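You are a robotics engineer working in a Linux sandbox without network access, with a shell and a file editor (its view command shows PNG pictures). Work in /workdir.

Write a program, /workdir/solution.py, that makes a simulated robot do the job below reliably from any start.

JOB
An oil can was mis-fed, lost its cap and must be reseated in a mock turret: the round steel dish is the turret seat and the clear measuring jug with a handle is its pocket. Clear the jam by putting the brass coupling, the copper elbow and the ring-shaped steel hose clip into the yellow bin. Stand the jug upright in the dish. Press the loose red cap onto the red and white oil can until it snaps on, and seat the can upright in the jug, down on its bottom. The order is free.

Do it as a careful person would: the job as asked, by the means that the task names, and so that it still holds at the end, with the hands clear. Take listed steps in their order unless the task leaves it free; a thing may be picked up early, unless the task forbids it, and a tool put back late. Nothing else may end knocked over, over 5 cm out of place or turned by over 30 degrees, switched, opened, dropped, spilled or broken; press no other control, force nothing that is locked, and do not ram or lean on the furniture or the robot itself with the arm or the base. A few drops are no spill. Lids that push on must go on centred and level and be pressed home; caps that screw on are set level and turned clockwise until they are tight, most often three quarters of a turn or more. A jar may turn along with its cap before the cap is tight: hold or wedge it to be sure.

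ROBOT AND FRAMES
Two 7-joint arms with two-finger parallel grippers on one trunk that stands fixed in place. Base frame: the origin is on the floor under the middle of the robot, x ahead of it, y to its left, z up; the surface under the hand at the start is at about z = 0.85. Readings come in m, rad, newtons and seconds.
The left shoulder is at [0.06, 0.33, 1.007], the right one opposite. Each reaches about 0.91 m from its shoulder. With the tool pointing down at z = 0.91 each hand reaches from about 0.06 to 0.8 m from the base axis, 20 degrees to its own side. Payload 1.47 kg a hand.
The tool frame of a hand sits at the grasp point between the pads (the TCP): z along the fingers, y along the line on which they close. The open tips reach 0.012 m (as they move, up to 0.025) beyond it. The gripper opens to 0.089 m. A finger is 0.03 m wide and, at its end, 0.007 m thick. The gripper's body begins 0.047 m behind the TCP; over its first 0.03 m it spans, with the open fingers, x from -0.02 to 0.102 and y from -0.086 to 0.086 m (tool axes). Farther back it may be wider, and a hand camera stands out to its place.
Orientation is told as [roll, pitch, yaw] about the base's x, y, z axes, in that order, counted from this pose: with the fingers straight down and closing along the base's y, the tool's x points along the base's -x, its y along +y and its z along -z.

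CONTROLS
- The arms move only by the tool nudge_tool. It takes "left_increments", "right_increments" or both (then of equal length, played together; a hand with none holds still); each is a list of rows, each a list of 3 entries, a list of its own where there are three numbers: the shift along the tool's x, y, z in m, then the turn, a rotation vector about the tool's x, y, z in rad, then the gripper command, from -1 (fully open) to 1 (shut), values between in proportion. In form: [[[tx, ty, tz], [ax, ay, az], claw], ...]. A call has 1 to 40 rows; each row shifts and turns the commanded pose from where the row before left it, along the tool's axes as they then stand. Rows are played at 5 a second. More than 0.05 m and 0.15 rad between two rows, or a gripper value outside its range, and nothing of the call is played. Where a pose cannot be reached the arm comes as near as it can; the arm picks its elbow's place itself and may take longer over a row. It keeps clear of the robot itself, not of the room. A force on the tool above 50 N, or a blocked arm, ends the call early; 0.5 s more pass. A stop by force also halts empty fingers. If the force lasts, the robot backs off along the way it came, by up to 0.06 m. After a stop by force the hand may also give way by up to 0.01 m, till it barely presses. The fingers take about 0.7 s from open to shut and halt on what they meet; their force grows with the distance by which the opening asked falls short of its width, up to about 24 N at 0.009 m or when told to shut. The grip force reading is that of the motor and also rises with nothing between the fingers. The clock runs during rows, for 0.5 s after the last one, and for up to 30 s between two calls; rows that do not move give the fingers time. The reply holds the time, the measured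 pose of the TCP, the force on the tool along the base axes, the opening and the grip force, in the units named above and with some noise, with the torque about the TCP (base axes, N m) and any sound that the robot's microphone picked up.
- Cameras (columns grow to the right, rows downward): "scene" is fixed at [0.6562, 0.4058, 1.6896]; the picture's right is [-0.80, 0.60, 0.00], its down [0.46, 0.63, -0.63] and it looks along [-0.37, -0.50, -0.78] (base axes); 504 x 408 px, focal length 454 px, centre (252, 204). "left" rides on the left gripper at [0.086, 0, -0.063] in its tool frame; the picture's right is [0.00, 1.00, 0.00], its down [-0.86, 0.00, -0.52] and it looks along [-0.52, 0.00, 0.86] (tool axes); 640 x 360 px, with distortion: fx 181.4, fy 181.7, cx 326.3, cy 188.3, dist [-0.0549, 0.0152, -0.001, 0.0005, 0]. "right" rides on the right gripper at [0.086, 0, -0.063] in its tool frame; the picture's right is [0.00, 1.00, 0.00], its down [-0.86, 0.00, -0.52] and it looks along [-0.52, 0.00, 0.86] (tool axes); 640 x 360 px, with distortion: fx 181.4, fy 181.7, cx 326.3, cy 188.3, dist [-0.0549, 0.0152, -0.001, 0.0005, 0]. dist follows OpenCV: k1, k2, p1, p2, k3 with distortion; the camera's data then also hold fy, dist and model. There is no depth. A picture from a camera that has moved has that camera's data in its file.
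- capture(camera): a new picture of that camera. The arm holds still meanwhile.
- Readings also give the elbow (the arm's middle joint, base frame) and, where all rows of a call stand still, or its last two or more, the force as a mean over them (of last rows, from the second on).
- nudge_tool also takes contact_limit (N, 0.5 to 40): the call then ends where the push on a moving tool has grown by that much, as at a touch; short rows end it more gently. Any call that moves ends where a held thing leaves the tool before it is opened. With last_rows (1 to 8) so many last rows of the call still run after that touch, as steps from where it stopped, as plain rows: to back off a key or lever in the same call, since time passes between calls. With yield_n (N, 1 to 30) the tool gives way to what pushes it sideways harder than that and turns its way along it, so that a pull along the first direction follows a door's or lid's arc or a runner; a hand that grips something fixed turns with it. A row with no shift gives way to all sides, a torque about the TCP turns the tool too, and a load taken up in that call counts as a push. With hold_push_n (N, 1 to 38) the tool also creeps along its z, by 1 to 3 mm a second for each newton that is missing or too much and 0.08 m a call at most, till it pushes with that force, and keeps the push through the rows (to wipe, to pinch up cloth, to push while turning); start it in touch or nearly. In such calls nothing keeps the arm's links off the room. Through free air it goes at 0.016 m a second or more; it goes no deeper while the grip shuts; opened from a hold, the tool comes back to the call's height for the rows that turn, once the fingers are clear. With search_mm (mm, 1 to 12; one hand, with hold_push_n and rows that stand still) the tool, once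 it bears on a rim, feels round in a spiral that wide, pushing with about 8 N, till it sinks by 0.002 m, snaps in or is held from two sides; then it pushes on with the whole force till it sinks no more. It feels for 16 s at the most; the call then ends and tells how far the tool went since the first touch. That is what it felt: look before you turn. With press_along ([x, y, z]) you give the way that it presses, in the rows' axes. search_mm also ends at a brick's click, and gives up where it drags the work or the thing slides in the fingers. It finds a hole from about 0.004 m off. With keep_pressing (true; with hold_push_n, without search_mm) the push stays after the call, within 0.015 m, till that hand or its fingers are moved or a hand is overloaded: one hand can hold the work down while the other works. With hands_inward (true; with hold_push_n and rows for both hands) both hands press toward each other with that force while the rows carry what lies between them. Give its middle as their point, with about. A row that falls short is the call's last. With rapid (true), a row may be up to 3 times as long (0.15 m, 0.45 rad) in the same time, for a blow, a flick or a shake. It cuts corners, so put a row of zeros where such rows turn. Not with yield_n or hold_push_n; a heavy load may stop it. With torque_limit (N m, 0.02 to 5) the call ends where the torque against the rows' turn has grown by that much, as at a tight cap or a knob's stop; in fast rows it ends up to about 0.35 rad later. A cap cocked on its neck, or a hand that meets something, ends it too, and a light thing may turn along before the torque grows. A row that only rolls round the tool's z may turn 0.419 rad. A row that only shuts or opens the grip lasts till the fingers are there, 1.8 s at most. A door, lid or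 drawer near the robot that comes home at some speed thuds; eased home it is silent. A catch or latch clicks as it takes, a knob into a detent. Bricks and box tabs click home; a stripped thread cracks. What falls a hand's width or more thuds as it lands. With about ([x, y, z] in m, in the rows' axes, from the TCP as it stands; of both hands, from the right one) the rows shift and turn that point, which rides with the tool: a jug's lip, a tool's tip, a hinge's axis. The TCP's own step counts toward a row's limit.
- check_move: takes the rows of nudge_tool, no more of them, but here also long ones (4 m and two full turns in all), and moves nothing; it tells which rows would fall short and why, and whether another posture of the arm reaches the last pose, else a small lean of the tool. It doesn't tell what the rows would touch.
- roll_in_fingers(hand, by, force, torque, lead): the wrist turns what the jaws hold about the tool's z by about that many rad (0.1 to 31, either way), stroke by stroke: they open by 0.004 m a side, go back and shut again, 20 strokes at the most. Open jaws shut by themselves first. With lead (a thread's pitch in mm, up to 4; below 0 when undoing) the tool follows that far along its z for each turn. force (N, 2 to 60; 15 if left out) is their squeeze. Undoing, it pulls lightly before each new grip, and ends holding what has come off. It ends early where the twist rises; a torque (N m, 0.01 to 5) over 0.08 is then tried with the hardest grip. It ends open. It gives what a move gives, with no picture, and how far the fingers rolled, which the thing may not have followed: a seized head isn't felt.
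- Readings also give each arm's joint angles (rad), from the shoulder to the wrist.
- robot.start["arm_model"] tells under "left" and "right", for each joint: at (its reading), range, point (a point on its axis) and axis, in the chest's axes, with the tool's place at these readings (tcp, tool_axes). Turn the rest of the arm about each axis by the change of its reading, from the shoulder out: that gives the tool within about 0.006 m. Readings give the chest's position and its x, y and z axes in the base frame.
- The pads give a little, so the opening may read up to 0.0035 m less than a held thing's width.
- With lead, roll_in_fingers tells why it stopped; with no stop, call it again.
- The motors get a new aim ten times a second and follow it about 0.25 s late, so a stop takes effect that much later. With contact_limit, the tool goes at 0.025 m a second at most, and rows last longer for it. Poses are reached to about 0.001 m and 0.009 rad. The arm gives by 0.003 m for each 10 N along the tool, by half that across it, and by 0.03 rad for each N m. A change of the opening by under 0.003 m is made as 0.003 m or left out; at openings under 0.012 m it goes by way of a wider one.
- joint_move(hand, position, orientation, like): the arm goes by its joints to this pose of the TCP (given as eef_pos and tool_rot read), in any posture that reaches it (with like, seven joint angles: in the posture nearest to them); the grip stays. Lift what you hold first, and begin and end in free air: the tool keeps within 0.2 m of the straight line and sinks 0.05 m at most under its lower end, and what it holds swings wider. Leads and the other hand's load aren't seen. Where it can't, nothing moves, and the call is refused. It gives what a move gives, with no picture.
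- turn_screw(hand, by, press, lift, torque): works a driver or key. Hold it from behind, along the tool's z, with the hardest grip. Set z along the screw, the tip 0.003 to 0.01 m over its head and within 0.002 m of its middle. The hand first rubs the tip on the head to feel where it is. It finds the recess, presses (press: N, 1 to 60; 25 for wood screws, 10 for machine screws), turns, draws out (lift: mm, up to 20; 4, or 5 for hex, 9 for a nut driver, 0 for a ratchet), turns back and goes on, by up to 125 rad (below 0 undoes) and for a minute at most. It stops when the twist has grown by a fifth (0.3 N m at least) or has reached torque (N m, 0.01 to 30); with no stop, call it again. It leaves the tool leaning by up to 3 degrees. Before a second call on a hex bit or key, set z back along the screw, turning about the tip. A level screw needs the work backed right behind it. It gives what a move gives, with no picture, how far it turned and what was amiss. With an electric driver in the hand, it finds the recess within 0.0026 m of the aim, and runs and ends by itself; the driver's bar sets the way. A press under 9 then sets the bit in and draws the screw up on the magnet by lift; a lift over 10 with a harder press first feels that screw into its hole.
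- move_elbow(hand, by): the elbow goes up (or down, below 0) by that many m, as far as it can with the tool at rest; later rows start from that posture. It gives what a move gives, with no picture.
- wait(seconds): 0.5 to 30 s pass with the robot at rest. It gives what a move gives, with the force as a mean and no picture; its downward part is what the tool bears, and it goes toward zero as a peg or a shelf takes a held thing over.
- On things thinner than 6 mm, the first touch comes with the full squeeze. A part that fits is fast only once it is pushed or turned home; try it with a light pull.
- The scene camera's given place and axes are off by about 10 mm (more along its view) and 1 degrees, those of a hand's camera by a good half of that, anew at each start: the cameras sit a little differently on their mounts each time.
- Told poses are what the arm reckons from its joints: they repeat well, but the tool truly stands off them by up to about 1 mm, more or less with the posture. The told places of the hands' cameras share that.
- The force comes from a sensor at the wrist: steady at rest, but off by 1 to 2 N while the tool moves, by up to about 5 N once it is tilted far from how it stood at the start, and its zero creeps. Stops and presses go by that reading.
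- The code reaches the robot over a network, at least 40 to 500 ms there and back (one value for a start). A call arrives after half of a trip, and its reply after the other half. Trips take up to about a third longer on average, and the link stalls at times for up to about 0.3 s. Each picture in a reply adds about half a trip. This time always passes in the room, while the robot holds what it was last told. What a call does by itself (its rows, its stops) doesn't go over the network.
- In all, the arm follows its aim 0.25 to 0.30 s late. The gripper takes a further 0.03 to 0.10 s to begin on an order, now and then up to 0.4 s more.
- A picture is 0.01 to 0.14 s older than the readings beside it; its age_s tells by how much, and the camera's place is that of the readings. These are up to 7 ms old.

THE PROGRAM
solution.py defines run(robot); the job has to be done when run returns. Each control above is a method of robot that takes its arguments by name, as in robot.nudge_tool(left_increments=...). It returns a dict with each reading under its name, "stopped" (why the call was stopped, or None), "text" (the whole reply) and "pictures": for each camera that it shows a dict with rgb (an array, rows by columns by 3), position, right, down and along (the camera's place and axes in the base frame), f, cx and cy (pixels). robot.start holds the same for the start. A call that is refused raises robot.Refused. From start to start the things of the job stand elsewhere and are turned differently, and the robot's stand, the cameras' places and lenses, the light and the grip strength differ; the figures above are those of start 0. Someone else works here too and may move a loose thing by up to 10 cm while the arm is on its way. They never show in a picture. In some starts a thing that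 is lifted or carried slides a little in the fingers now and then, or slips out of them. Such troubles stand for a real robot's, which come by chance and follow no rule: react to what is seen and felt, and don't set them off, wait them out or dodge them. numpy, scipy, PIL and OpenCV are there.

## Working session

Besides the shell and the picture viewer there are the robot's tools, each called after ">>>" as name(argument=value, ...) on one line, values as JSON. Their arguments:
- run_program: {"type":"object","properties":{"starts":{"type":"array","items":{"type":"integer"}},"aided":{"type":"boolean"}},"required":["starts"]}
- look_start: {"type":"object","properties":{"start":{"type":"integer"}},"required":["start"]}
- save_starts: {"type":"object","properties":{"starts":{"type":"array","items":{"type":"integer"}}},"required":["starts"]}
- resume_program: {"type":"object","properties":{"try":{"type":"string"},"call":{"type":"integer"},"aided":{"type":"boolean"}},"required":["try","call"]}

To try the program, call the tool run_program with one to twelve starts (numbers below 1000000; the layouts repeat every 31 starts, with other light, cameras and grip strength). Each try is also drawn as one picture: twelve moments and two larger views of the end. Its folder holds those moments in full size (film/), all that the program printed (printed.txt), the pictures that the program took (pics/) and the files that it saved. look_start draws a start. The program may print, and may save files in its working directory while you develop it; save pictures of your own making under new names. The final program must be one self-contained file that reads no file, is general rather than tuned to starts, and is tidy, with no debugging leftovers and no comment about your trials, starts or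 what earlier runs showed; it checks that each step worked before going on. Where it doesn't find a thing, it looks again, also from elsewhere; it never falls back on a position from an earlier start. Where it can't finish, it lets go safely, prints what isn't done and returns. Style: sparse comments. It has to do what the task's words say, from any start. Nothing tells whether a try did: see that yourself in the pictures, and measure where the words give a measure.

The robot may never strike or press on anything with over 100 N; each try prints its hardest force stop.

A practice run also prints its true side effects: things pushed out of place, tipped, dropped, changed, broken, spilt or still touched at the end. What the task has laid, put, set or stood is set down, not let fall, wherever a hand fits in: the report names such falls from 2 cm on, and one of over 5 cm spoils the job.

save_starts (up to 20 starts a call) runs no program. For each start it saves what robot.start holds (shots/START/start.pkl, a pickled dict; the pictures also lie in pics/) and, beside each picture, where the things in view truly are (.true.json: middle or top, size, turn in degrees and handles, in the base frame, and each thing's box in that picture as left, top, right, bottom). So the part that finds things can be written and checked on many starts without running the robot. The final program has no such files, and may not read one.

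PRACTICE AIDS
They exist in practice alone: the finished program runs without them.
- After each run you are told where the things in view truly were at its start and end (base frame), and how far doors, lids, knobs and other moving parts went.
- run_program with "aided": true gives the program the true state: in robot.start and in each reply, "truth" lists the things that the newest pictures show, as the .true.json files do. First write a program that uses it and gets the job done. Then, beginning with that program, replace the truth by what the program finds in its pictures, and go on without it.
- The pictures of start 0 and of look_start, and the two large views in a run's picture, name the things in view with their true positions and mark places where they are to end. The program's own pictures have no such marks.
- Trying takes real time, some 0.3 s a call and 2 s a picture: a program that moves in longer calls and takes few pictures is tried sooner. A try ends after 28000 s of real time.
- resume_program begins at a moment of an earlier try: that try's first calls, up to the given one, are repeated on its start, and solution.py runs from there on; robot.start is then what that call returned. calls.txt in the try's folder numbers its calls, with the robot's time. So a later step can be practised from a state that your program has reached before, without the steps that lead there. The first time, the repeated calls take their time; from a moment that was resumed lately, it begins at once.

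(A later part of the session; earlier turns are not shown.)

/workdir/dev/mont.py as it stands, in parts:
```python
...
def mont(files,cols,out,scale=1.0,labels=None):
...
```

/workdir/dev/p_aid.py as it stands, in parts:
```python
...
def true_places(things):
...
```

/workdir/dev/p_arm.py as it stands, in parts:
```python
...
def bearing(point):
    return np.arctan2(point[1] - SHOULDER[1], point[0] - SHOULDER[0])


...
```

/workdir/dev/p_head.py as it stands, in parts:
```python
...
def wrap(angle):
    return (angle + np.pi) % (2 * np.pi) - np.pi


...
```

```bash
cd /workdir/dev; cat p_job.py p_aid.py p_tail_aid.py
```

```text
# ---------------------------------------------------------------- the job

SURVEY = [(0.42, -0.40, 130), (0.42, -0.12, 175), (0.42, 0.10, 180), (0.42, 0.10, 90), (0.55, -0.12, 0), (0.48, -0.33, -90)]
PITCHES = np.radians([0, 12, 24, 36, 48])
HEADINGS = np.radians(np.arange(0, 360, 15))
CRUISE = TABLE + CAN_TOP + 0.05

# Grips in a part's own frame: middle, direction of closing, width of the part, opening before.
GRIPS = {
    "coupling": [((0, 0), np.pi / 2, 0.031, 0.041), ((0, 0), 0, 0.052, 0.064)],
    "elbow": [((0.030, 0), np.pi / 2, 0.025, 0.035), ((0, 0.030), 0, 0.025, 0.035),
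              ((0.012, 0.006), 0, 0.048, 0.061), ((0.006, 0.012), np.pi / 2, 0.048, 0.061)],
    "clip": [((0, 0), angle, 0.041, 0.056) for angle in np.radians([75, 90, 105, 120])] + [((0.004, 0), 0, 0.049, 0.062)],
}


class Job:
    def __init__(self, robot):
        self.arm = Arm(robot)
        self.scene = Scene(self.arm)
        self.load = np.zeros((0, 3))
        self.slots = []
        self.done = set()

    def choose(self, options, without, rise=0.1):
        """The best of (pose, opening, cost, ...): in reach, clear of things, and little turning."""
        obstacles = self.scene.obstacles(without)
        best, best_cost = None, np.inf
        for option in options:
            pose, opening, cost = option[:3]
            twist = abs(pose[3] - bearing(pose))
            cost += 1.0 * abs(pose[4]) + 0.03 * abs(pose[3] - self.arm.aim[3]) + 2 * max(twist - 2.5, 0)
            if cost > best_cost or twist > 2.9 or not (within_reach(pose) and within_reach(pose + rise * UP)):
                continue
            fingers = np.vstack([finger_points(opening, side) for side in (-1, 1)])
            cost += 2 * (1 - obstacles.gap(pose, fingers, 0.008)) ** 2
            cost += 5 * (1 - obstacles.gap(pose, np.vstack([body_points(opening), self.load]), 0.025)) ** 2
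            if cost < best_cost:
                best, best_cost = option, cost
        if best is None:
            raise Setback("out of reach")
        print('   choose', np.round(best[0], 3), round(best_cost, 2))
        return best

    def travel(self, goal, without=(), floor=CRUISE, step=0.045):
        start = self.arm.aim
        if np.linalg.norm(goal[:2] - start[:2]) < 0.012 and np.abs(goal[3:] - start[3:]).max() < 0.15:
            return self.arm.go(goal, step=step)
        opening = self.arm.opening
        points = np.vstack([finger_points(opening, -1), finger_points(opening, 1), body_points(opening), self.load])
        self.arm.go(*self.scene.obstacles(without).route(start, goal, points, floor), step=step)

    def approach(self, name, plan, hover, **travel):
        """Goes to where the planned pose can be seen from, until the thing is where it was thought to be."""
        for _ in range(4):
            pose, opening = plan()[:2]
            if not len(self.load):
                self.arm.set_opening(opening)
            self.travel(hover(pose), **travel)
            if self.scene.update(name) < 0.012:
                return plan()
        raise Setback(f"the {name} is never where it was seen")

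    def grasp(self, pose, opening, width, above):
        self.arm.set_opening(opening)
        self.travel(pose + above * UP)
        if self.arm.feel(pose):
            if self.arm.pose[2] > pose[2] + 0.004:
                self.arm.go(pose + above * UP)
                raise Setback("the fingers met something on the way down")
            self.arm.move(self.arm.aim + 0.002 * UP)
        self.arm.grip(0)
        if not width[0] < self.arm.opening < width[1]:
            self.arm.grip(opening)
            self.arm.go(pose + above * UP)
            raise Setback("the grip missed")
        self.held = self.arm.opening

    def check_hold(self):
        if self.arm.opening < 0.6 * self.held:
            raise Slipped("it slipped out of the fingers")

    def carry(self, points):
        """Takes points of the base frame as what the hand now holds."""
        pose = self.arm.pose
        self.load = (points - pose[:3]) @ axes_of(pose)

    def release(self, opening, rise):
        self.arm.grip(opening)
        self.load = np.zeros((0, 3))
        self.arm.go(self.arm.aim + rise * UP, step=0.025)

    def plan_part(self, name):
        place, floor = self.scene.places[name], TABLE + self.scene.support(name)
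        options = []
        for (middle, closing, width, opening), side, pitch in product(GRIPS[name], (-1, 1), PITCHES):
            heading = place[2] + closing + side * np.pi / 2
            tips = placed([*middle, 0], place)
            tips[2] = floor + (0.0015 if name == "clip" else 0.005) + 0.015 * np.sin(pitch)
            pose = hand_pose(tips, heading, pitch)
            pose[:3] -= tip_depth(width) * axes_of(pose)[:, 2]
            options.append((pose, opening, 20 * width, width))
        return self.choose(options, [name], rise=0.16)

    def plan_slot(self):
        place, options = self.scene.places["bin"], []
        for side in (-1, 1):
            tips = placed([0.07 - self.held / 2, side * 0.04, BIN_FLOOR + 0.006], place)
            pose = hand_pose(tips, place[2] + side * np.pi / 2, np.radians(22))
            pose[:3] -= tip_depth(self.held) * axes_of(pose)[:, 2]
            options.append((pose, self.held + 0.008, self.slots.count(side) + 2.0 * (self.slots[-1:] == [side]), side))
        return self.choose(options, ["bin"], rise=0.16)

    def clear(self, name):
        pose, opening, _, width = self.approach(name, lambda: self.plan_part(name), lambda p: p + 0.08 * UP)
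        self.grasp(pose, opening, (width - 0.009, width + 0.008), 0.04)
        self.carry(self.scene.tops(name) - [0, 0, 0.015])
        self.scene.places.pop(name)
        pose, opening, _, side = self.approach("bin", self.plan_slot, lambda p: p + 0.16 * UP, floor=TABLE, step=0.035)
        self.travel(pose + 0.135 * UP)
        self.check_hold()
        self.arm.feel(pose - 0.004 * UP, 2.5)
        print('   bin stop', np.round(self.arm.pose - pose, 4), self.arm.reply['right_force'])
        self.check_hold()
        if self.arm.pose[2] > pose[2] + 0.028:
            self.arm.go(pose + 0.17 * UP)
            raise Setback("the hand met the bin")
        self.release(self.held + 0.008, 0.15)
        self.slots.append(side)

    def plan_jug_grip(self):
        place, options = self.scene.places["jug"], []
        slope = (JUG_RIM - JUG_BASE) / JUG_TOP
        for around, side, pitch in product(np.radians([-120, -105, -90, -75, -60, 60, 75, 90, 105, 120]), (-1, 1), PITCHES):
            point = placed([*(JUG_RIM - 0.002) * unit(around), JUG_TOP - 0.008], place)
            pose = hand_pose(point, place[2] + around + side * np.pi / 2, pitch, side * slope)
            options.append((pose, 0.04, 0.3 * abs(abs(around) - np.pi / 2)))
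        return self.choose(options, ["jug"])

    def plan_set_down(self, centre, held_at, gripped, without, rise):
        """Poses that put the carried thing's base, which was at held_at in the pose gripped, onto centre."""
        options = []
        for turn in HEADINGS:
            point = centre + turned(gripped[:3] - held_at, turn)
            options.append((hand_pose(point, gripped[3] + turn, *gripped[4:]), self.held + 0.008, -gripped[4], turn))
        return self.choose(options, without, rise)

    def stand_jug(self):
        pose, opening, _ = self.approach("jug", self.plan_jug_grip, lambda p: p + 0.08 * UP)
        self.scene.update("can", "cap", "dish")
        empty = self.arm.weigh()
        self.grasp(pose, opening, (-1, 0.012), 0.045)
        place, gripped = self.scene.places.pop("jug"), self.arm.pose
        base = placed([0, 0, 0], place)
        self.carry(placed(np.vstack([ring(JUG_BASE, 0), ring(JUG_RIM, 0.1), ring(JUG_RIM, JUG_TOP),
                                     block((0.08, 0.102), (-0.012, 0.012), (0.035, JUG_TOP))]), place))
        self.arm.go(self.arm.aim + 0.03 * UP, step=0.015)
        print('   jug weight', self.arm.weigh() - empty, self.held)

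        def plan():
            centre = placed([0, 0, DISH_FLOOR], self.scene.places["dish"])
            return self.plan_set_down(centre, base, gripped, ["dish"], 0.06)
        pose, _, _, turn = self.approach("dish", plan, lambda p: p + 0.055 * UP, floor=TABLE, step=0.03)
        self.travel(pose + 0.045 * UP)
        touched = self.arm.feel(pose - 0.008 * UP, 3)
        print('   jug stop', touched, np.round(self.arm.pose - pose, 4), self.arm.reply['right_force'])
        if not touched or self.arm.pose[2] > pose[2] + 0.012:
            raise Setback("the jug did not come down on the dish's floor")
        self.release(0.03, 0.08)
        self.scene.places["jug"] = np.array([*self.scene.places["dish"][:2], place[2] + turn])
        self.scene.update("jug", "dish")

    def plan_cap_grip(self):
        cap, can = self.scene.places["cap"], self.scene.places["can"]
        top = placed([0, 0, CAN_TOP + 0.07], can)
        pitch = next((p for p in PITCHES if within_reach(hand_pose(top, bearing(top) + 0.4, p))), PITCHES[-1])
        height = tip_depth(0.066) * np.cos(pitch) + 0.015 * np.sin(pitch) + 0.005
        return self.choose([(hand_pose(placed([0, 0, height], cap), heading, pitch), 0.085, 0.0) for heading in HEADINGS], ["cap"])

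    def cap_can(self):
        pose, opening, _ = self.approach("cap", self.plan_cap_grip, lambda p: p + 0.08 * UP)
        self.grasp(pose, opening, (0.058, 0.07), 0.055)
        place, gripped = self.scene.places.pop("cap"), self.arm.pose
        base = placed([0, 0, 0], place)
        self.carry(placed(ring(CAN_RADIUS, 0), place))
        self.scene.update()

        def plan():
            centre = placed([0, 0, CAN_SHOULDER], self.scene.places["can"])
            return self.plan_set_down(centre, base, gripped, ["can"], 0.07)

        def aside(pose):
            return pose + [*-0.045 * unit(pose[3]), 0.07, 0, 0, 0]
        pose = self.approach("can", plan, aside, floor=TABLE)[0]
        self.arm.go(pose + 0.07 * UP, pose + 0.042 * UP, step=0.02)
        self.scene.update()
        empty = self.arm.weigh()
        self.arm.heard = ""
        self.arm.feel(pose - 0.004 * UP, 3)
        print('   cap touch', np.round(self.arm.pose - pose, 4), self.arm.reply['right_force'])
        for _ in range(8):
            self.arm.move(self.arm.aim - 0.003 * UP, step=0.0016)
            print('   press', np.round(self.arm.pose - pose, 4), self.arm.reply['right_force'], self.arm.heard)
            if "snap" in self.arm.heard:
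                break
        else:
            raise Setback("the cap did not snap on")
        self.arm.move(self.arm.pose)
        self.empty = empty

    def seat_can(self):
        place, gripped = self.scene.places.pop("can"), self.arm.pose
        base = placed([0, 0, 0], place)
        self.carry(placed(np.vstack([ring(CAN_RADIUS, 0), ring(CAN_RADIUS, 0.06)]), place))
        self.arm.move(self.arm.aim + 0.025 * UP, step=0.01)
        print('   can weight', self.arm.weigh() - self.empty)

        def plan():
            centre = placed([0, 0, DISH_FLOOR + JUG_FLOOR], self.scene.places["jug"])
            return self.plan_set_down(centre, base, gripped, ["jug", "dish"], 0.17)
        pose = self.approach("jug", plan, lambda p: p + 0.165 * UP, floor=TABLE, step=0.03)[0]
        self.travel(pose + 0.16 * UP)
        touched = self.arm.feel(pose - 0.008 * UP, 4)
        print('   can stop', touched, np.round(self.arm.pose - pose, 4), self.arm.reply['right_force'])
        self.release(self.held + 0.01, 0.1)
        self.scene.update()

    def run(self):
        self.arm.park_left()
        self.arm.reply = self.arm.robot.move_elbow(hand="right", by=0.15)
        self.survey()
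        steps = [(n, lambda n=n: self.clear(n)) for n in ("clip", "elbow", "coupling")]
        for name, step in steps + [("jug", self.stand_jug), ("cap", self.cap_can), ("can", self.seat_can)]:
            for attempt in range(3):
                print('STEP', name, self.arm.reply['time'])
                try:
                    step()
                    break
                except Setback as why:
                    print('SETBACK', name, why, self.arm.reply['time'], self.arm.reply['stopped'], np.round(self.arm.pose, 3), self.arm.opening)
                    self.arm.robot.wait(seconds=2)
                    r = self.scene.look('scene')
                    print([t for t in r['truth'] if NAMES.get(t['name']) == name or t.get('tilt', 0) > 3 and 'offcut' not in t['name']])
                    if len(self.load) and not isinstance(why, Slipped) or name == 'can':
                        return
                    self.load = np.zeros((0, 3))
                    self.arm.go(np.array([*self.arm.aim[:2], max(self.arm.aim[2], 1.1), *self.arm.aim[3:]]))
                    self.survey()

    def survey(self):
        self.arm.set_opening(0.02)
        views = []
        for x, y, heading in SURVEY:
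            self.arm.go(hand_pose((x, y, TABLE + 0.3), np.radians(heading)))
            views.append(self.scene.look(tag='survey'))
        self.scene.survey(views)


def run(robot):
    Job(robot).run()

import pickle
NAMES = {'steel parts dish': 'dish', 'parts bin': 'bin', 'hose clip': 'clip', 'measuring jug': 'jug', 'penetrating oil can': 'can',
         'lid': 'cap', 'copper elbow': 'elbow', 'fluxed brass coupling': 'coupling', 'lab beaker': 'beaker'}
def true_places(things):
    out = {}
    bins = [t for t in things if t['name'] == 'parts bin']
    for t in things:
        n = NAMES.get(t['name'])
        if n is None: continue
        if n == 'bin' and t['centre'][0] > min(b['centre'][0] for b in bins): continue
        c, a = np.array(t['centre'][:2]), np.radians(t['yaw'])
        if n == 'jug': c = c - 0.0143 * unit(a)
        if n == 'bin': a -= np.pi / 2
        if n == 'clip': a -= np.pi / 2; c = c - 0.004 * unit(a)
        if n == 'elbow': c = c + 0.0163 * unit(a - np.pi / 4); a += np.pi / 2
        out[n] = np.array([*c, a])
    return out
LOG = []
class Scene:
    def __init__(self, arm):
        self.arm, self.places, self.true, self.extra = arm, {}, {}, {}
        self.note(arm.reply['truth'])
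    def note(self, things):
        self.true.update(true_places(things))
        for t in things:
            if t['name'] == 'washing-up liquid': self.extra['bottle'] = np.vstack([disc(0.04, 0.16), disc(0.02, 0.225)]) + [*t['centre'][:2], TABLE]
    def look(self, camera='right', tag=''):
        r = self.arm.robot.capture(camera=camera)
        self.note(r['truth'])
        LOG.append(dict(tag=tag, cam=camera, pic=r['pictures'][camera], truth=r['truth'], r={k: v for k, v in self.arm.reply.items() if k not in ('pictures', 'truth', 'text')}))
        return r
    def survey(self, views):
        self.places = dict(self.true)
    def update(self, *names):
        self.look(tag=' '.join(names))
        moved = 0
        for n in names:
            moved = max(moved, np.linalg.norm(self.true[n][:2] - self.places[n][:2]))
            self.places[n] = self.true[n]
        for n in self.places:
            d = np.linalg.norm(self.true[n][:2] - self.places[n][:2])
            if d > 0.005: print('   OTHER MOVED', n, round(d, 3), self.arm.reply['time'])
        if moved > 0.005: print('   MOVED', names, round(moved, 3), self.arm.reply['time'])
        return moved
    def support(self, name):
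        inside = name != 'dish' and 'dish' in self.places and np.linalg.norm(self.places[name][:2] - self.places['dish'][:2]) < DISH_BASE
        return DISH_FLOOR if inside else 0.0
    def tops(self, name):
        return placed(tops_of(name), self.places[name], self.support(name))
    def obstacles(self, without=()):
        return Obstacles(np.vstack([self.tops(n) for n in self.places if n not in without] + list(self.extra.values())))

_run = run
def run(robot):
    try:
        _run(robot)
    finally:
        pickle.dump(LOG, open('log.pkl', 'wb'))
```

```bash
cd /workdir/dev; cat cam.py cal0.py orth.py mont.py; ls ../runs; cat ../shots/0/pics/*right*.true.json | head -c 5000
```

```text
import numpy as np, cv2
from scipy.spatial.transform import Rotation as Rot
class Cam:
    def __init__(s, pic, corr=np.zeros(6)):
        s.rgb = pic['rgb']
        A = np.array([pic['right'], pic['down'], pic['along']], float).T
        u, _, vt = np.linalg.svd(A); s.A0 = u @ vt
        s.p0 = np.array(pic['position'], float)
        s.f = np.array([pic['f'], pic.get('fy', pic['f'])]); s.c = np.array([pic['cx'], pic['cy']])
        s.dist = np.array(pic.get('dist', np.zeros(5)), float)
        s.set(corr)
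    def set(s, corr):
        s.p = s.p0 + s.A0 @ corr[:3]; s.A = s.A0 @ Rot.from_rotvec(corr[3:6]).as_matrix()
    def project(s, P):
        q = (np.asarray(P, float) - s.p) @ s.A
        z = np.maximum(q[..., 2], 1e-3)
        x, y = q[..., 0]/z, q[..., 1]/z
        r2 = np.minimum(x*x + y*y, 9.)
        k1, k2, p1, p2, _ = s.dist
        k = 1 + k1*r2 + k2*r2*r2
        return np.stack([x*k + 2*p1*x*y + p2*(r2 + 2*x*x), y*k + p1*(r2 + 2*y*y) + 2*p2*x*y], -1)*s.f + s.c
    def sample(s, P, img=None):
        uv = s.project(P).astype(np.float32)
        return cv2.remap(s.rgb if img is None else img, uv[..., 0], uv[..., 1], cv2.INTER_CUBIC)
import sys,pickle,cv2,numpy as np; sys.path.insert(0,'/workdir/dev')
from cam import Cam
from mont import mont
from scipy.optimize import least_squares
from scipy.ndimage import map_coordinates
L=pickle.load(open('/workdir/runs/003_start5/log.pkl','rb'))
def cap_pts(x,y,r=0.033,h=0.0455,f=0.004):
    a=np.linspace(0,2*np.pi,240,endpoint=False)
    prof=[(r,0),(r,h-f)]+[(r-f+f*np.cos(t),h-f+f*np.sin(t)) for t in np.linspace(0.2,np.pi/2,6)]
    return np.concatenate([np.stack([x+q*np.cos(a),y+q*np.sin(a),0.85+z+0*a],-1) for q,z in prof])
th=np.linspace(0,2*np.pi,48,endpoint=False); D=np.stack([np.cos(th),np.sin(th)],-1)
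def measure(c,P):
    uv=c.project(P); k=(uv@D.T).argmax(0); e=uv[k]
    im=c.rgb.astype(np.float32); g=im[...,0]-im[...,1]
    s=np.arange(-6,6.01,0.25)
    q=e[:,None]+s[None,:,None]*D[:,None]
    v=map_coordinates(cv2.GaussianBlur(g,(0,0),0.7),[q[...,1],q[...,0]],order=1)
    d=-(v[:,4:]-v[:,:-4]); j=d.argmax(1)
    w=np.maximum(d-0.6*d.max(1,keepdims=True),0); off=(w*s[2:-2]).sum(1)/(w.sum(1)+1e-9)
    ok=(d.max(1)>8)&(e[:,0]>8)&(e[:,0]<632)&(e[:,1]>8)&(e[:,1]<352)
    return (e*D).sum(1)+off, ok
if __name__=='__main__':
  idx=[0,6,7,8,9,10,11,13,15]
  cams=[Cam(L[i]['pic']) for i in idx]
  p=np.array([0,0,0,0,0,0,0.36,-0.1,0.033,0.0455,0.004,0])
  for it in range(6):
    for c in cams: c.set(p[:6])
    M=[measure(c,cap_pts(*p[6:11])) for c in cams]
    def res(p):
        o=[]
        P=cap_pts(*p[6:11])
        for c,(m,ok) in zip(cams,M):
            c.set(p[:6]); o.append(((c.project(P)@D.T).max(0)+p[11]-m)[ok])
        return np.concatenate(o+[[(p[8]-0.033)/0.0001,(p[9]-0.0455)/0.0003]])
    r=least_squares(res,p,loss='soft_l1',f_scale=0.3,x_scale=0.01); p=r.x
    print(np.round(p[:3]*1000,1),np.round(np.degrees(p[3:6]),2),np.round(p[6:],4),np.median(abs(r.fun)))
  np.save('/workdir/dev/corr5.npy',p[:6])
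import sys,pickle,cv2,numpy as np; sys.path.insert(0,'/workdir/dev')
from mont import mont
from cam import Cam
def ortho(c,c0,yaw,z,hx,hy,res,grid,stretch=False,vertical=False):
    a=np.radians(yaw); ex=np.array([np.cos(a),np.sin(a),0]); ey=np.array([-np.sin(a),np.cos(a),0])
    if vertical: ey=np.array([0,0,1.])
    xs=np.arange(-hx,hx,res); ys=np.arange(hy,-hy,-res)
    P=np.array([c0[0],c0[1],z])+xs[None,:,None]*ex+ys[:,None,None]*ey
    im=c.sample(P)[...,::-1].copy(); im=(255*(im/255.)**0.75).astype(np.uint8)
    if stretch:
        lo,hi=np.percentile(im,[3,97]); im=np.clip((im-lo)/(hi-lo)*255,0,255).astype(np.uint8)
    for v in np.arange(-1,1,grid):
        k=int(round((v+hx)/res))
        if 0<=k<im.shape[1]: im[::3,k]=(0,255,0) if abs(v)<1e-6 else (255,100,0)
        k=int(round((hy-v)/res))
        if 0<=k<im.shape[0]: im[k,::3]=(0,255,0) if abs(v)<1e-6 else (255,100,0)
    return im
import sys,cv2,numpy as np
def mont(files,cols,out,scale=1.0,labels=None):
    ims=[cv2.imread(f) if isinstance(f,str) else f for f in files]
    h=max(i.shape[0] for i in ims); w=max(i.shape[1] for i in ims)
    rows=(len(ims)+cols-1)//cols
    M=np.zeros((rows*h,cols*w,3),np.uint8)
    for k,i in enumerate(ims):
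        i=i.copy()
        if labels: cv2.putText(i,str(labels[k]),(5,20),0,0.7,(0,255,0),2)
        M[k//cols*h:k//cols*h+i.shape[0],k%cols*w:k%cols*w+i.shape[1]]=i
    if scale!=1: M=cv2.resize(M,None,fx=scale,fy=scale,interpolation=cv2.INTER_CUBIC if scale>1 else cv2.INTER_AREA)
    cv2.imwrite(out,M)
003_start5
004_start5
005_start0
005_start1
005_start14
006_start0
006_start1
006_start14
006_start2
{"time_s": 0.0, "things": [{"name": "fluxed brass coupling", "centre": [0.335, -0.354, 0.878], "size": [0.052, 0.031, 0.027], "yaw": -1.0, "tilt": 0, "foot_top_z": [0.864, 0.891], "box": [308, 114, 322, 143]}, {"name": "parts bin", "centre": [0.42, -0.51, 0.912], "size": [0.15, 0.235, 0.125], "yaw": 90.0, "tilt": 0, "foot_top_z": [0.85, 0.975], "handles": [[0.534, -0.51, 0.915]], "box": [165, 113, 287, 235]}, {"name": "copper elbow", "centre": [0.335, -0.296, 0.876], "size": [0.048, 0.048, 0.025], "yaw": -1.0, "tilt": 0, "foot_top_z": [0.864, 0.889], "box": [332, 116, 355, 141]}, {"name": "hose clip", "centre": [0.514, -0.246, 0.856], "size": [0.042, 0.049, 0.012], "yaw": -6.0, "tilt": 0, "foot_top_z": [0.85, 0.862], "box": [348, 188, 368, 203]}, {"name": "measuring jug", "centre": [0.463, 0.091, 0.922], "size": [0.173, 0.12, 0.145], "yaw": -24.0, "tilt": 0, "foot_top_z": [0.85, 0.995], "handles": [[0.537, 0.058, 0.93]], "box": [469, 155, 595, 236]}, {"name": "steel parts dish", "centre": [0.335, -0.324, 0.871], "size": [0.15, 0.146, 0.042], "yaw": -1.0, "tilt": 0, "foot_top_z": [0.85, 0.892], "box": [292, 89, 368, 165]}, {"name": "penetrating oil can", "centre": [0.566, -0.147, 0.931], "size": [0.066, 0.066, 0.162], "yaw": 155.0, "tilt": 0, "foot_top_z": [0.85, 1.011], "box": [379, 200, 419, 257]}, {"name": "lid", "centre": [0.36, -0.05, 0.873], "size": [0.066, 0.066, 0.046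], "yaw": 0.0, "tilt": 0, "foot_top_z": [0.85, 0.895], "box": [434, 123, 475, 158]}, {"name": "copper pipe offcut", "centre": [0.402, -0.485, 0.862], "size": [0.055, 0.016, 0.016], "yaw": 3.0, "tilt": 15, "foot_top_z": [0.852, 0.872], "box": [254, 145, 265, 170]}, {"name": "copper pipe offcut", "centre": [0.39, -0.517, 0.862], "size": [0.095, 0.016, 0.016], "yaw": 0.0, "tilt": 59, "foot_top_z": [0.851, 0.873], "box": [236, 131, 254, 173]}, {"name": "copper pipe offcut", "centre": [0.402, -0.537, 0.862], "size": [0.07, 0.016, 0.016], "yaw": -3.0, "tilt": 15, "foot_top_z": [0.852, 0.872], "box": [231, 142, 244, 173]}, {"name": "washing-up liquid", "centre": [0.67, -0.01, 0.962], "size": [0.078, 0.05, 0.225], "yaw": -90.0, "tilt": 0, "foot_top_z": [0.85, 1.075]}]}
```

```bash
cd /workdir/dev; cat > show.py <<'EOF'
import sys,pickle,numpy as np
sys.path.insert(0,'/workdir/dev')
from mont import mont
L=pickle.load(open(sys.argv[1],'rb'))
idx=eval(sys.argv[2]) if len(sys.argv)>2 else range(len(L))
idx=[i for i in idx if i<len(L)]
mont([np.ascontiguousarray(L[i]['pic']['rgb'][...,::-1]) for i in idx],int(sys.argv[3]) if len(sys.argv)>3 else 3,'/workdir/dev/m1.png',labels=[f"{i} {L[i].get('tag','')}" for i in idx])
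print(len(L),[ (i,l.get('tag')) for i,l in enumerate(L)])
EOF
python3 show.py ../runs/006_start2/log.pkl "range(12)" 3
```

```text
22 [(0, 'survey'), (1, 'survey'), (2, 'survey'), (3, 'survey'), (4, 'survey'), (5, 'survey'), (6, 'clip'), (7, 'bin'), (8, 'elbow'), (9, 'bin'), (10, 'coupling'), (11, 'bin'), (12, 'jug'), (13, 'can cap dish'), (14, 'dish'), (15, 'jug dish'), (16, 'cap'), (17, ''), (18, 'can'), (19, ''), (20, 'jug'), (21, '')]
```

View /workdir/dev/m1.png

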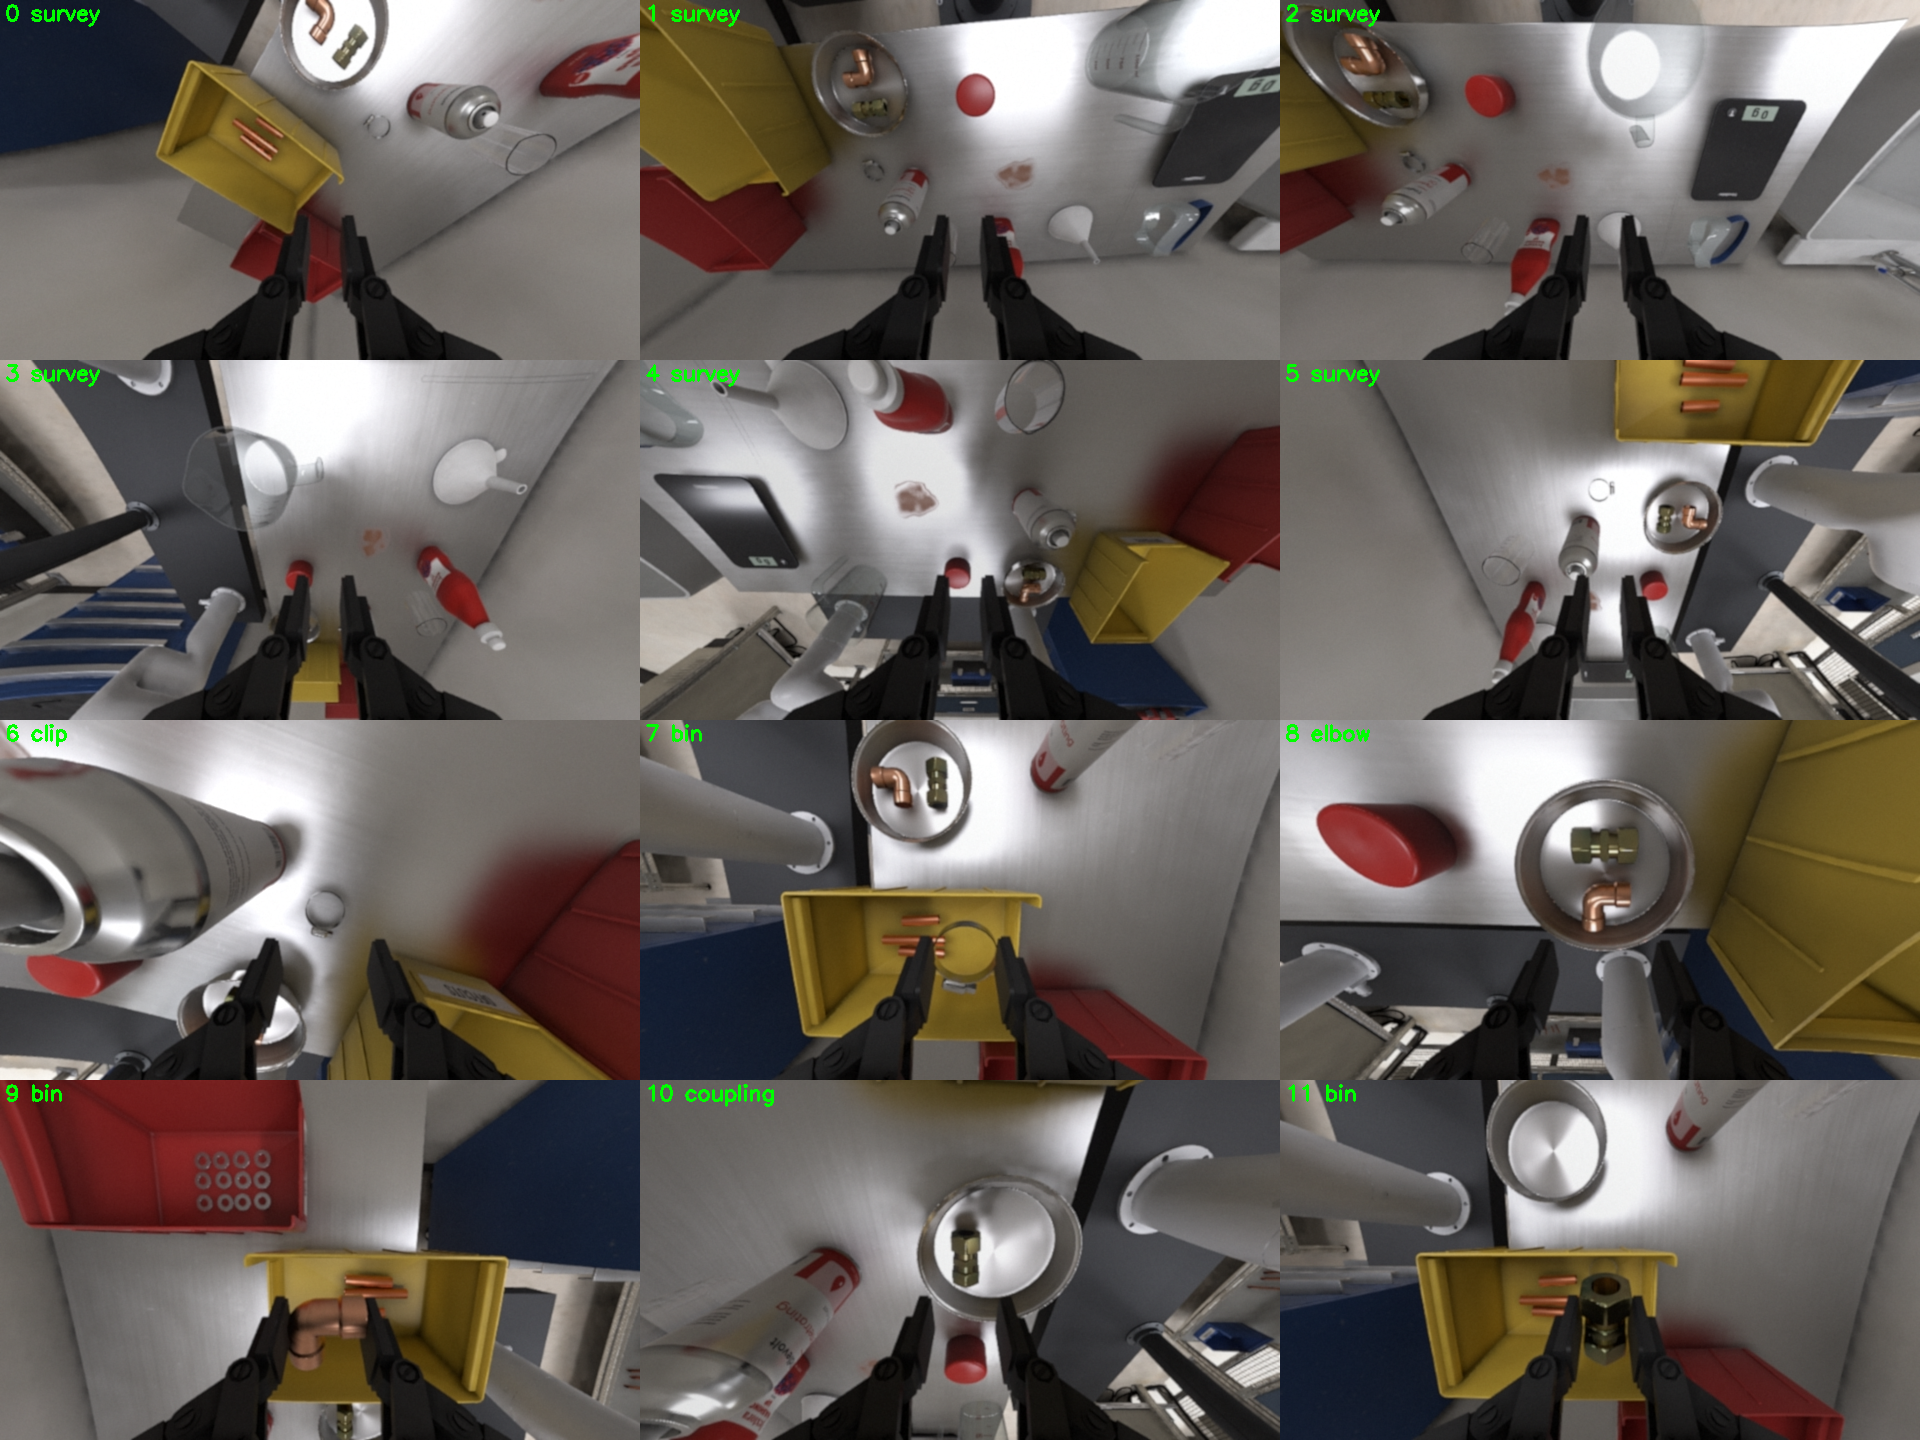

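```bash
cd /workdir/dev; python3 show.py ../runs/006_start2/log.pkl "range(12,22)" 3
```

```text
22 [(0, 'survey'), (1, 'survey'), (2, 'survey'), (3, 'survey'), (4, 'survey'), (5, 'survey'), (6, 'clip'), (7, 'bin'), (8, 'elbow'), (9, 'bin'), (10, 'coupling'), (11, 'bin'), (12, 'jug'), (13, 'can cap dish'), (14, 'dish'), (15, 'jug dish'), (16, 'cap'), (17, ''), (18, 'can'), (19, ''), (20, 'jug'), (21, '')]
```

View /workdir/dev/m1.png

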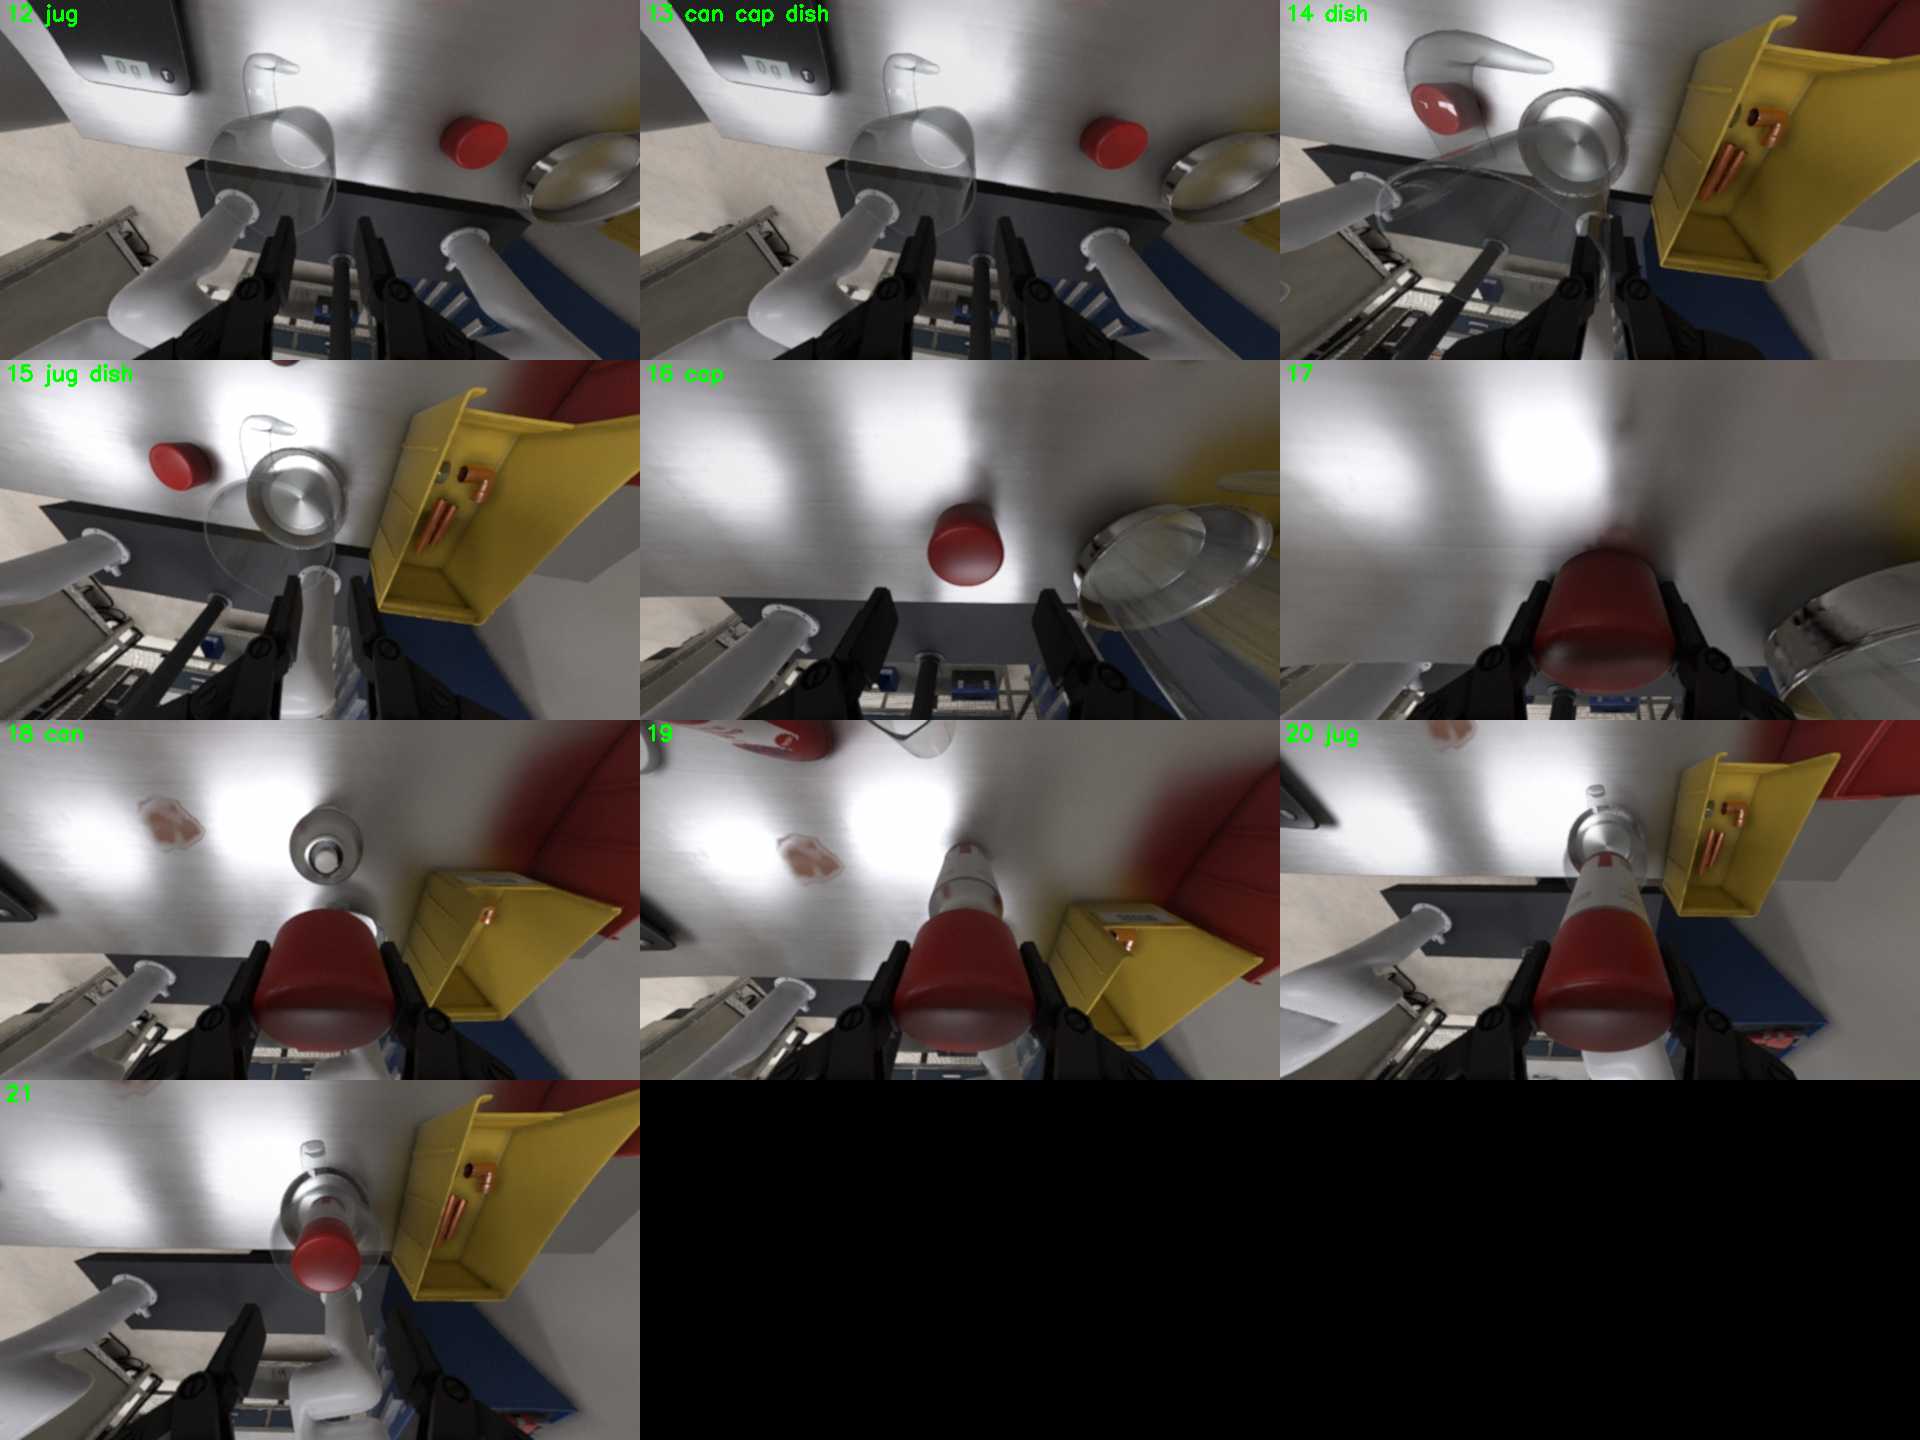

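```bash
cd /workdir/dev; cat > lay.py <<'EOF'
import json,glob,numpy as np,pickle
exec(open('p_head.py').read()); exec(open('p_arm.py').read()); exec(open('p_aid.py').read())
def things_of(s):
    th={}
    for f in sorted(glob.glob(f'/workdir/shots/{s}/pics/*.true.json')):
        for t in json.load(open(f))['things']: th[(t['name'],tuple(t['centre']))]=t
    return list(th.values())
if __name__=='__main__':
  for s in range(31):
    if s==26: continue
    th=things_of(s); p=true_places(th)
    def f(n): return '%s(%.2f,%.2f,%4d)'%(n,p[n][0],p[n][1],np.degrees(wrap(p[n][2]))) if n in p else n+'(?)'.ljust(16)
    bot=[t['centre'][:2] for t in th if t['name']=='washing-up liquid']
    print(s,*[f(n) for n in ('bin','dish','clip','jug','can','cap','beaker')],bot,'bear',int(np.degrees(bearing(p['bin']))) if 'bin' in p else '')
EOF
python3 lay.py; grep -v "^\[" ../runs/006_start1/printed.txt | head -40
```

```text
0 bin(0.42,-0.51,   0) dish(0.34,-0.32,   0) clip(0.51,-0.24, -96) jug(0.45,0.10, -24) can(0.57,-0.15, 155) cap(0.36,-0.05,   0) beaker(?)              [[0.67, -0.01]] bear -26
1 bin(0.30,-0.35,  95) dish(0.33,-0.12,   0) clip(0.55,-0.25, 124) jug(0.31,0.16,   9) can(0.48,0.13, -79) cap(0.31,0.00,   0) beaker(?)              [] bear -4
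2 bin(0.35,-0.49,   0) dish(0.33,-0.28,  90) clip(0.49,-0.33,-176) jug(0.32,0.14,   6) can(0.53,-0.25, -88) cap(0.36,-0.10,   0) beaker(?)              [[0.67, -0.06]] bear -28
3 bin(0.47,-0.44,   0) dish(0.46,-0.23,-167) clip(0.63,-0.19,  71) jug(0.45,0.13,-105) can(0.51,-0.04,  81) cap(0.36,-0.05,   0) beaker(?)              [[0.67, -0.01]] bear -15
4 bin(0.42,-0.49,   0) dish(0.39,-0.26, -18) clip(0.57,-0.26, 101) jug(0.45,0.12, -63) can(0.54,-0.18,  99) cap(0.41,-0.10,   0) beaker(?)              [] bear -24
5 bin(0.37,-0.57, -75) dish(0.37,-0.33, 166) clip(0.58,-0.35,  36) jug(0.40,0.13, 132) can(0.49,-0.09,  58) cap(0.36,-0.10,   0) beaker(?)              [[0.67, -0.06]] bear -37
6 bin(0.38,-0.56,  95) dish(0.34,-0.31, 140) clip(0.53,-0.41, 176) jug(0.41,0.17,-115) can(0.55,-0.16,-141) cap(0.36,-0.05,   0) beaker(?)              [] bear -35
7 bin(0.47,-0.45,   0) dish(0.39,-0.24, 109) clip(0.60,-0.28, -40) jug(0.42,0.21, 176) can(0.58,-0.08, -68) cap(0.41,-0.10,   0) beaker(?)              [[0.72, -0.06]] bear -15
8 bin(0.35,-0.59,  75) dish(0.40,-0.30,   0) clip(0.59,-0.40,-165) jug(0.48,0.09,  99) can(0.59,-0.05, 168) cap(0.36,-0.05,   0) beaker(?)              [[0.67, -0.01]] bear -41
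9 bin(0.42,-0.43,   0) dish(0.34,-0.24, 158) clip(0.49,-0.21,-107) jug(0.35,0.14, -96) can(0.47,0.01, -89) cap(0.36,-0.10,   0) beaker(?)              [[0.67, -0.06]] bear -15
10 bin(0.31,-0.61,   4) dish(0.33,-0.37,-151) clip(0.53,-0.47, -88) jug(0.44,0.18, -79) can(0.40,-0.04,  11) cap(0.31,-0.05,   0) beaker(?)              [[0.62, -0.01]] bear -48
11 bin(0.37,-0.44,   0) dish(0.32,-0.25, -13) clip(0.54,-0.29,-153) jug(0.40,0.09,  11) can(0.46,-0.05,  99) cap(0.36,-0.05,   0) beaker(?)              [] bear -19
12 bin(0.39,-0.58,-116) dish(0.40,-0.33, 107) clip(0.56,-0.35, -11) jug(0.50,0.05,  13) can(0.69,-0.43,-150) cap(0.41,-0.10,   0) beaker(?)              [] bear -37
13 bin(0.37,-0.44,   0) dish(0.33,-0.20,  15) clip(0.48,-0.26,   0) jug(0.36,0.13, -49) can(0.51,-0.18,  85) cap(0.36,-0.05,   0) beaker(?)              [] bear -19
14 bin(0.57,-0.46,   0) dish(0.56,-0.27,  52) clip(0.76,-0.39, 155) jug(0.48,0.08, -88) can(0.71,-0.00,  68) cap(0.51,-0.10,   0) beaker(?)              [] bear -14
15 bin(0.38,-0.56,  99) dish(0.37,-0.27, -17) clip(0.57,-0.29, 119) jug(0.45,0.17, -57) can(0.56,-0.04, 149) cap(0.36,-0.05,   0) beaker(?)              [[0.67, -0.01]] bear -35
16 bin(0.34,-0.49,   0) dish(0.37,-0.29,   2) clip(0.50,-0.23,  45) jug(0.28,0.15, -79) can(0.60,-0.30, -22) cap(0.31,-0.10,   0) beaker(?)              [[0.62, -0.06]] bear -30
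17 bin(0.42,-0.49,   0) dish(0.43,-0.30, -84) clip(0.58,-0.34, -40) jug(0.55,0.00,  78) can(0.58,-0.15, 114) cap(0.41,-0.10,   0) beaker(?)              [] bear -24
18 bin(0.37,-0.44,   0) dish(0.37,-0.25, -94) clip(0.55,-0.15, -92) jug(0.35,0.19, 140) can(0.54,-0.04, 121) cap(0.36,-0.05,   0) beaker(?)              [] bear -19
19 bin(0.42,-0.51,   0) dish(0.33,-0.28,-144) clip(0.50,-0.32, -98) jug(0.31,0.11, -97) can(0.63,-0.20,  59) cap(0.36,-0.05,   0) beaker(?)              [[0.67, -0.01]] bear -25
20 bin(0.32,-0.40, -83) dish(0.38,-0.18, -91) clip(0.45,-0.36,  76) jug(0.48,0.17,-103) can(0.59,-0.12, -34) cap(0.36,-0.05,   0) beaker(?)              [] bear -14
21 bin(0.37,-0.46,  96) dish(0.39,-0.21,   0) clip(0.54,-0.27,  38) jug(0.45,0.14, 165) can(0.50,-0.02,  18) cap(0.36,-0.05,   0) beaker(?)              [] bear -23
22 bin(0.42,-0.51,   0) dish(0.37,-0.22,  54) clip(0.55,-0.26, -61) jug(0.45,0.07, 179) can(0.57,-0.38,  15) cap(0.36,-0.05,   0) beaker(?)              [[0.67, -0.01]] bear -26
23 bin(0.37,-0.44,   0) dish(0.33,-0.20,-165) clip(0.48,-0.25,-142) jug(0.38,0.22, -38) can(0.56,-0.06, 173) cap(0.36,-0.05,   0) beaker(?)              [[0.67, -0.01]] bear -19
24 bin(0.37,-0.44,   0) dish(0.34,-0.25,   0) clip(0.50,-0.27, -87) jug(0.30,0.05,  38) can(0.60,-0.24, -83) cap(0.31,-0.10,   0) beaker(?)              [[0.62, -0.06]] bear -19
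25 bin(0.38,-0.58, -82) dish(0.44,-0.31, -93) clip(0.59,-0.44, -52) jug(0.47,0.09, -52) can(0.61,-0.18,  40) cap(0.36,-0.05,   0) beaker(?)              [[0.67, -0.01]] bear -38
27 bin(0.37,-0.49,   0) dish(0.38,-0.26,  81) clip(0.55,-0.41, 172) jug(0.40,0.17,-173) can(0.53,0.01, 170) cap(0.36,-0.10,   0) beaker(?)              [[0.67, -0.06]] bear -27
28 bin(0.30,-0.49,  77) dish(0.34,-0.24,   0) clip(0.52,-0.36,  -3) jug(0.37,0.09, 150) can(0.45,-0.11, -58) cap(0.31,-0.10,   0) beaker(?)              [[0.62, -0.06]] bear -34
29 bin(0.40,-0.45,   4) dish(0.45,-0.18,  -2) clip(0.61,-0.30,   9) jug(0.42,0.20, -45) can(0.58,-0.04, -53) cap(0.36,-0.05,   0) beaker(?)              [[0.67, -0.01]] bear -20
30 bin(0.37,-0.44,   0) dish(0.37,-0.26,-168) clip(0.51,-0.16,   6) jug(0.40,0.10, 145) can(0.58,-0.04, -26) cap(0.36,-0.05,   0) beaker(?)              [[0.67, -0.01]] bear -19
STEP clip 24.1
   choose [ 0.553 -0.247  0.875 -1.222  0.     0.   ] 0.83
   choose [ 0.553 -0.247  0.875 -1.222  0.     0.   ] 0.82
   choose [ 0.329 -0.297  0.881  0.087  0.384  0.   ] 0.42
   choose [ 0.329 -0.297  0.881  0.087  0.384  0.   ] 0.38
   bin stop [-0.0004  0.0007  0.0074 -0.0005  0.      0.0028] [0.3, 0.1, -0.6]
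STEP elbow 51.3
   choose [ 0.327 -0.099  0.892  1.571  0.     0.   ] 1.0
   choose [ 0.327 -0.099  0.892  1.571  0.     0.   ] 0.96
   choose [ 0.329 -0.299  0.88   0.087  0.384  0.   ] 3.43
   choose [ 0.329 -0.299  0.88   0.087  0.384  0.   ] 3.38
   bin stop [-0.0014 -0.001   0.0123  0.0028  0.005  -0.0037] [0.4, 0.0, 0.4]
STEP coupling 82.2
   choose [ 0.327 -0.151  0.893  0.     0.     0.   ] 0.99
   choose [ 0.327 -0.151  0.893  0.     0.     0.   ] 0.99
   choose [ 0.328 -0.292  0.881  0.087  0.384  0.   ] 4.39
   choose [ 0.328 -0.292  0.881  0.087  0.384  0.   ] 4.38
   bin stop [-0.0006  0.0002  0.0379  0.0021 -0.005   0.0019] [0.0, 0.4, 0.1]
SETBACK coupling the hand met the bin 102.6 None [ 0.327 -0.292  1.051  0.089  0.384  0.   ] 0.0308
```

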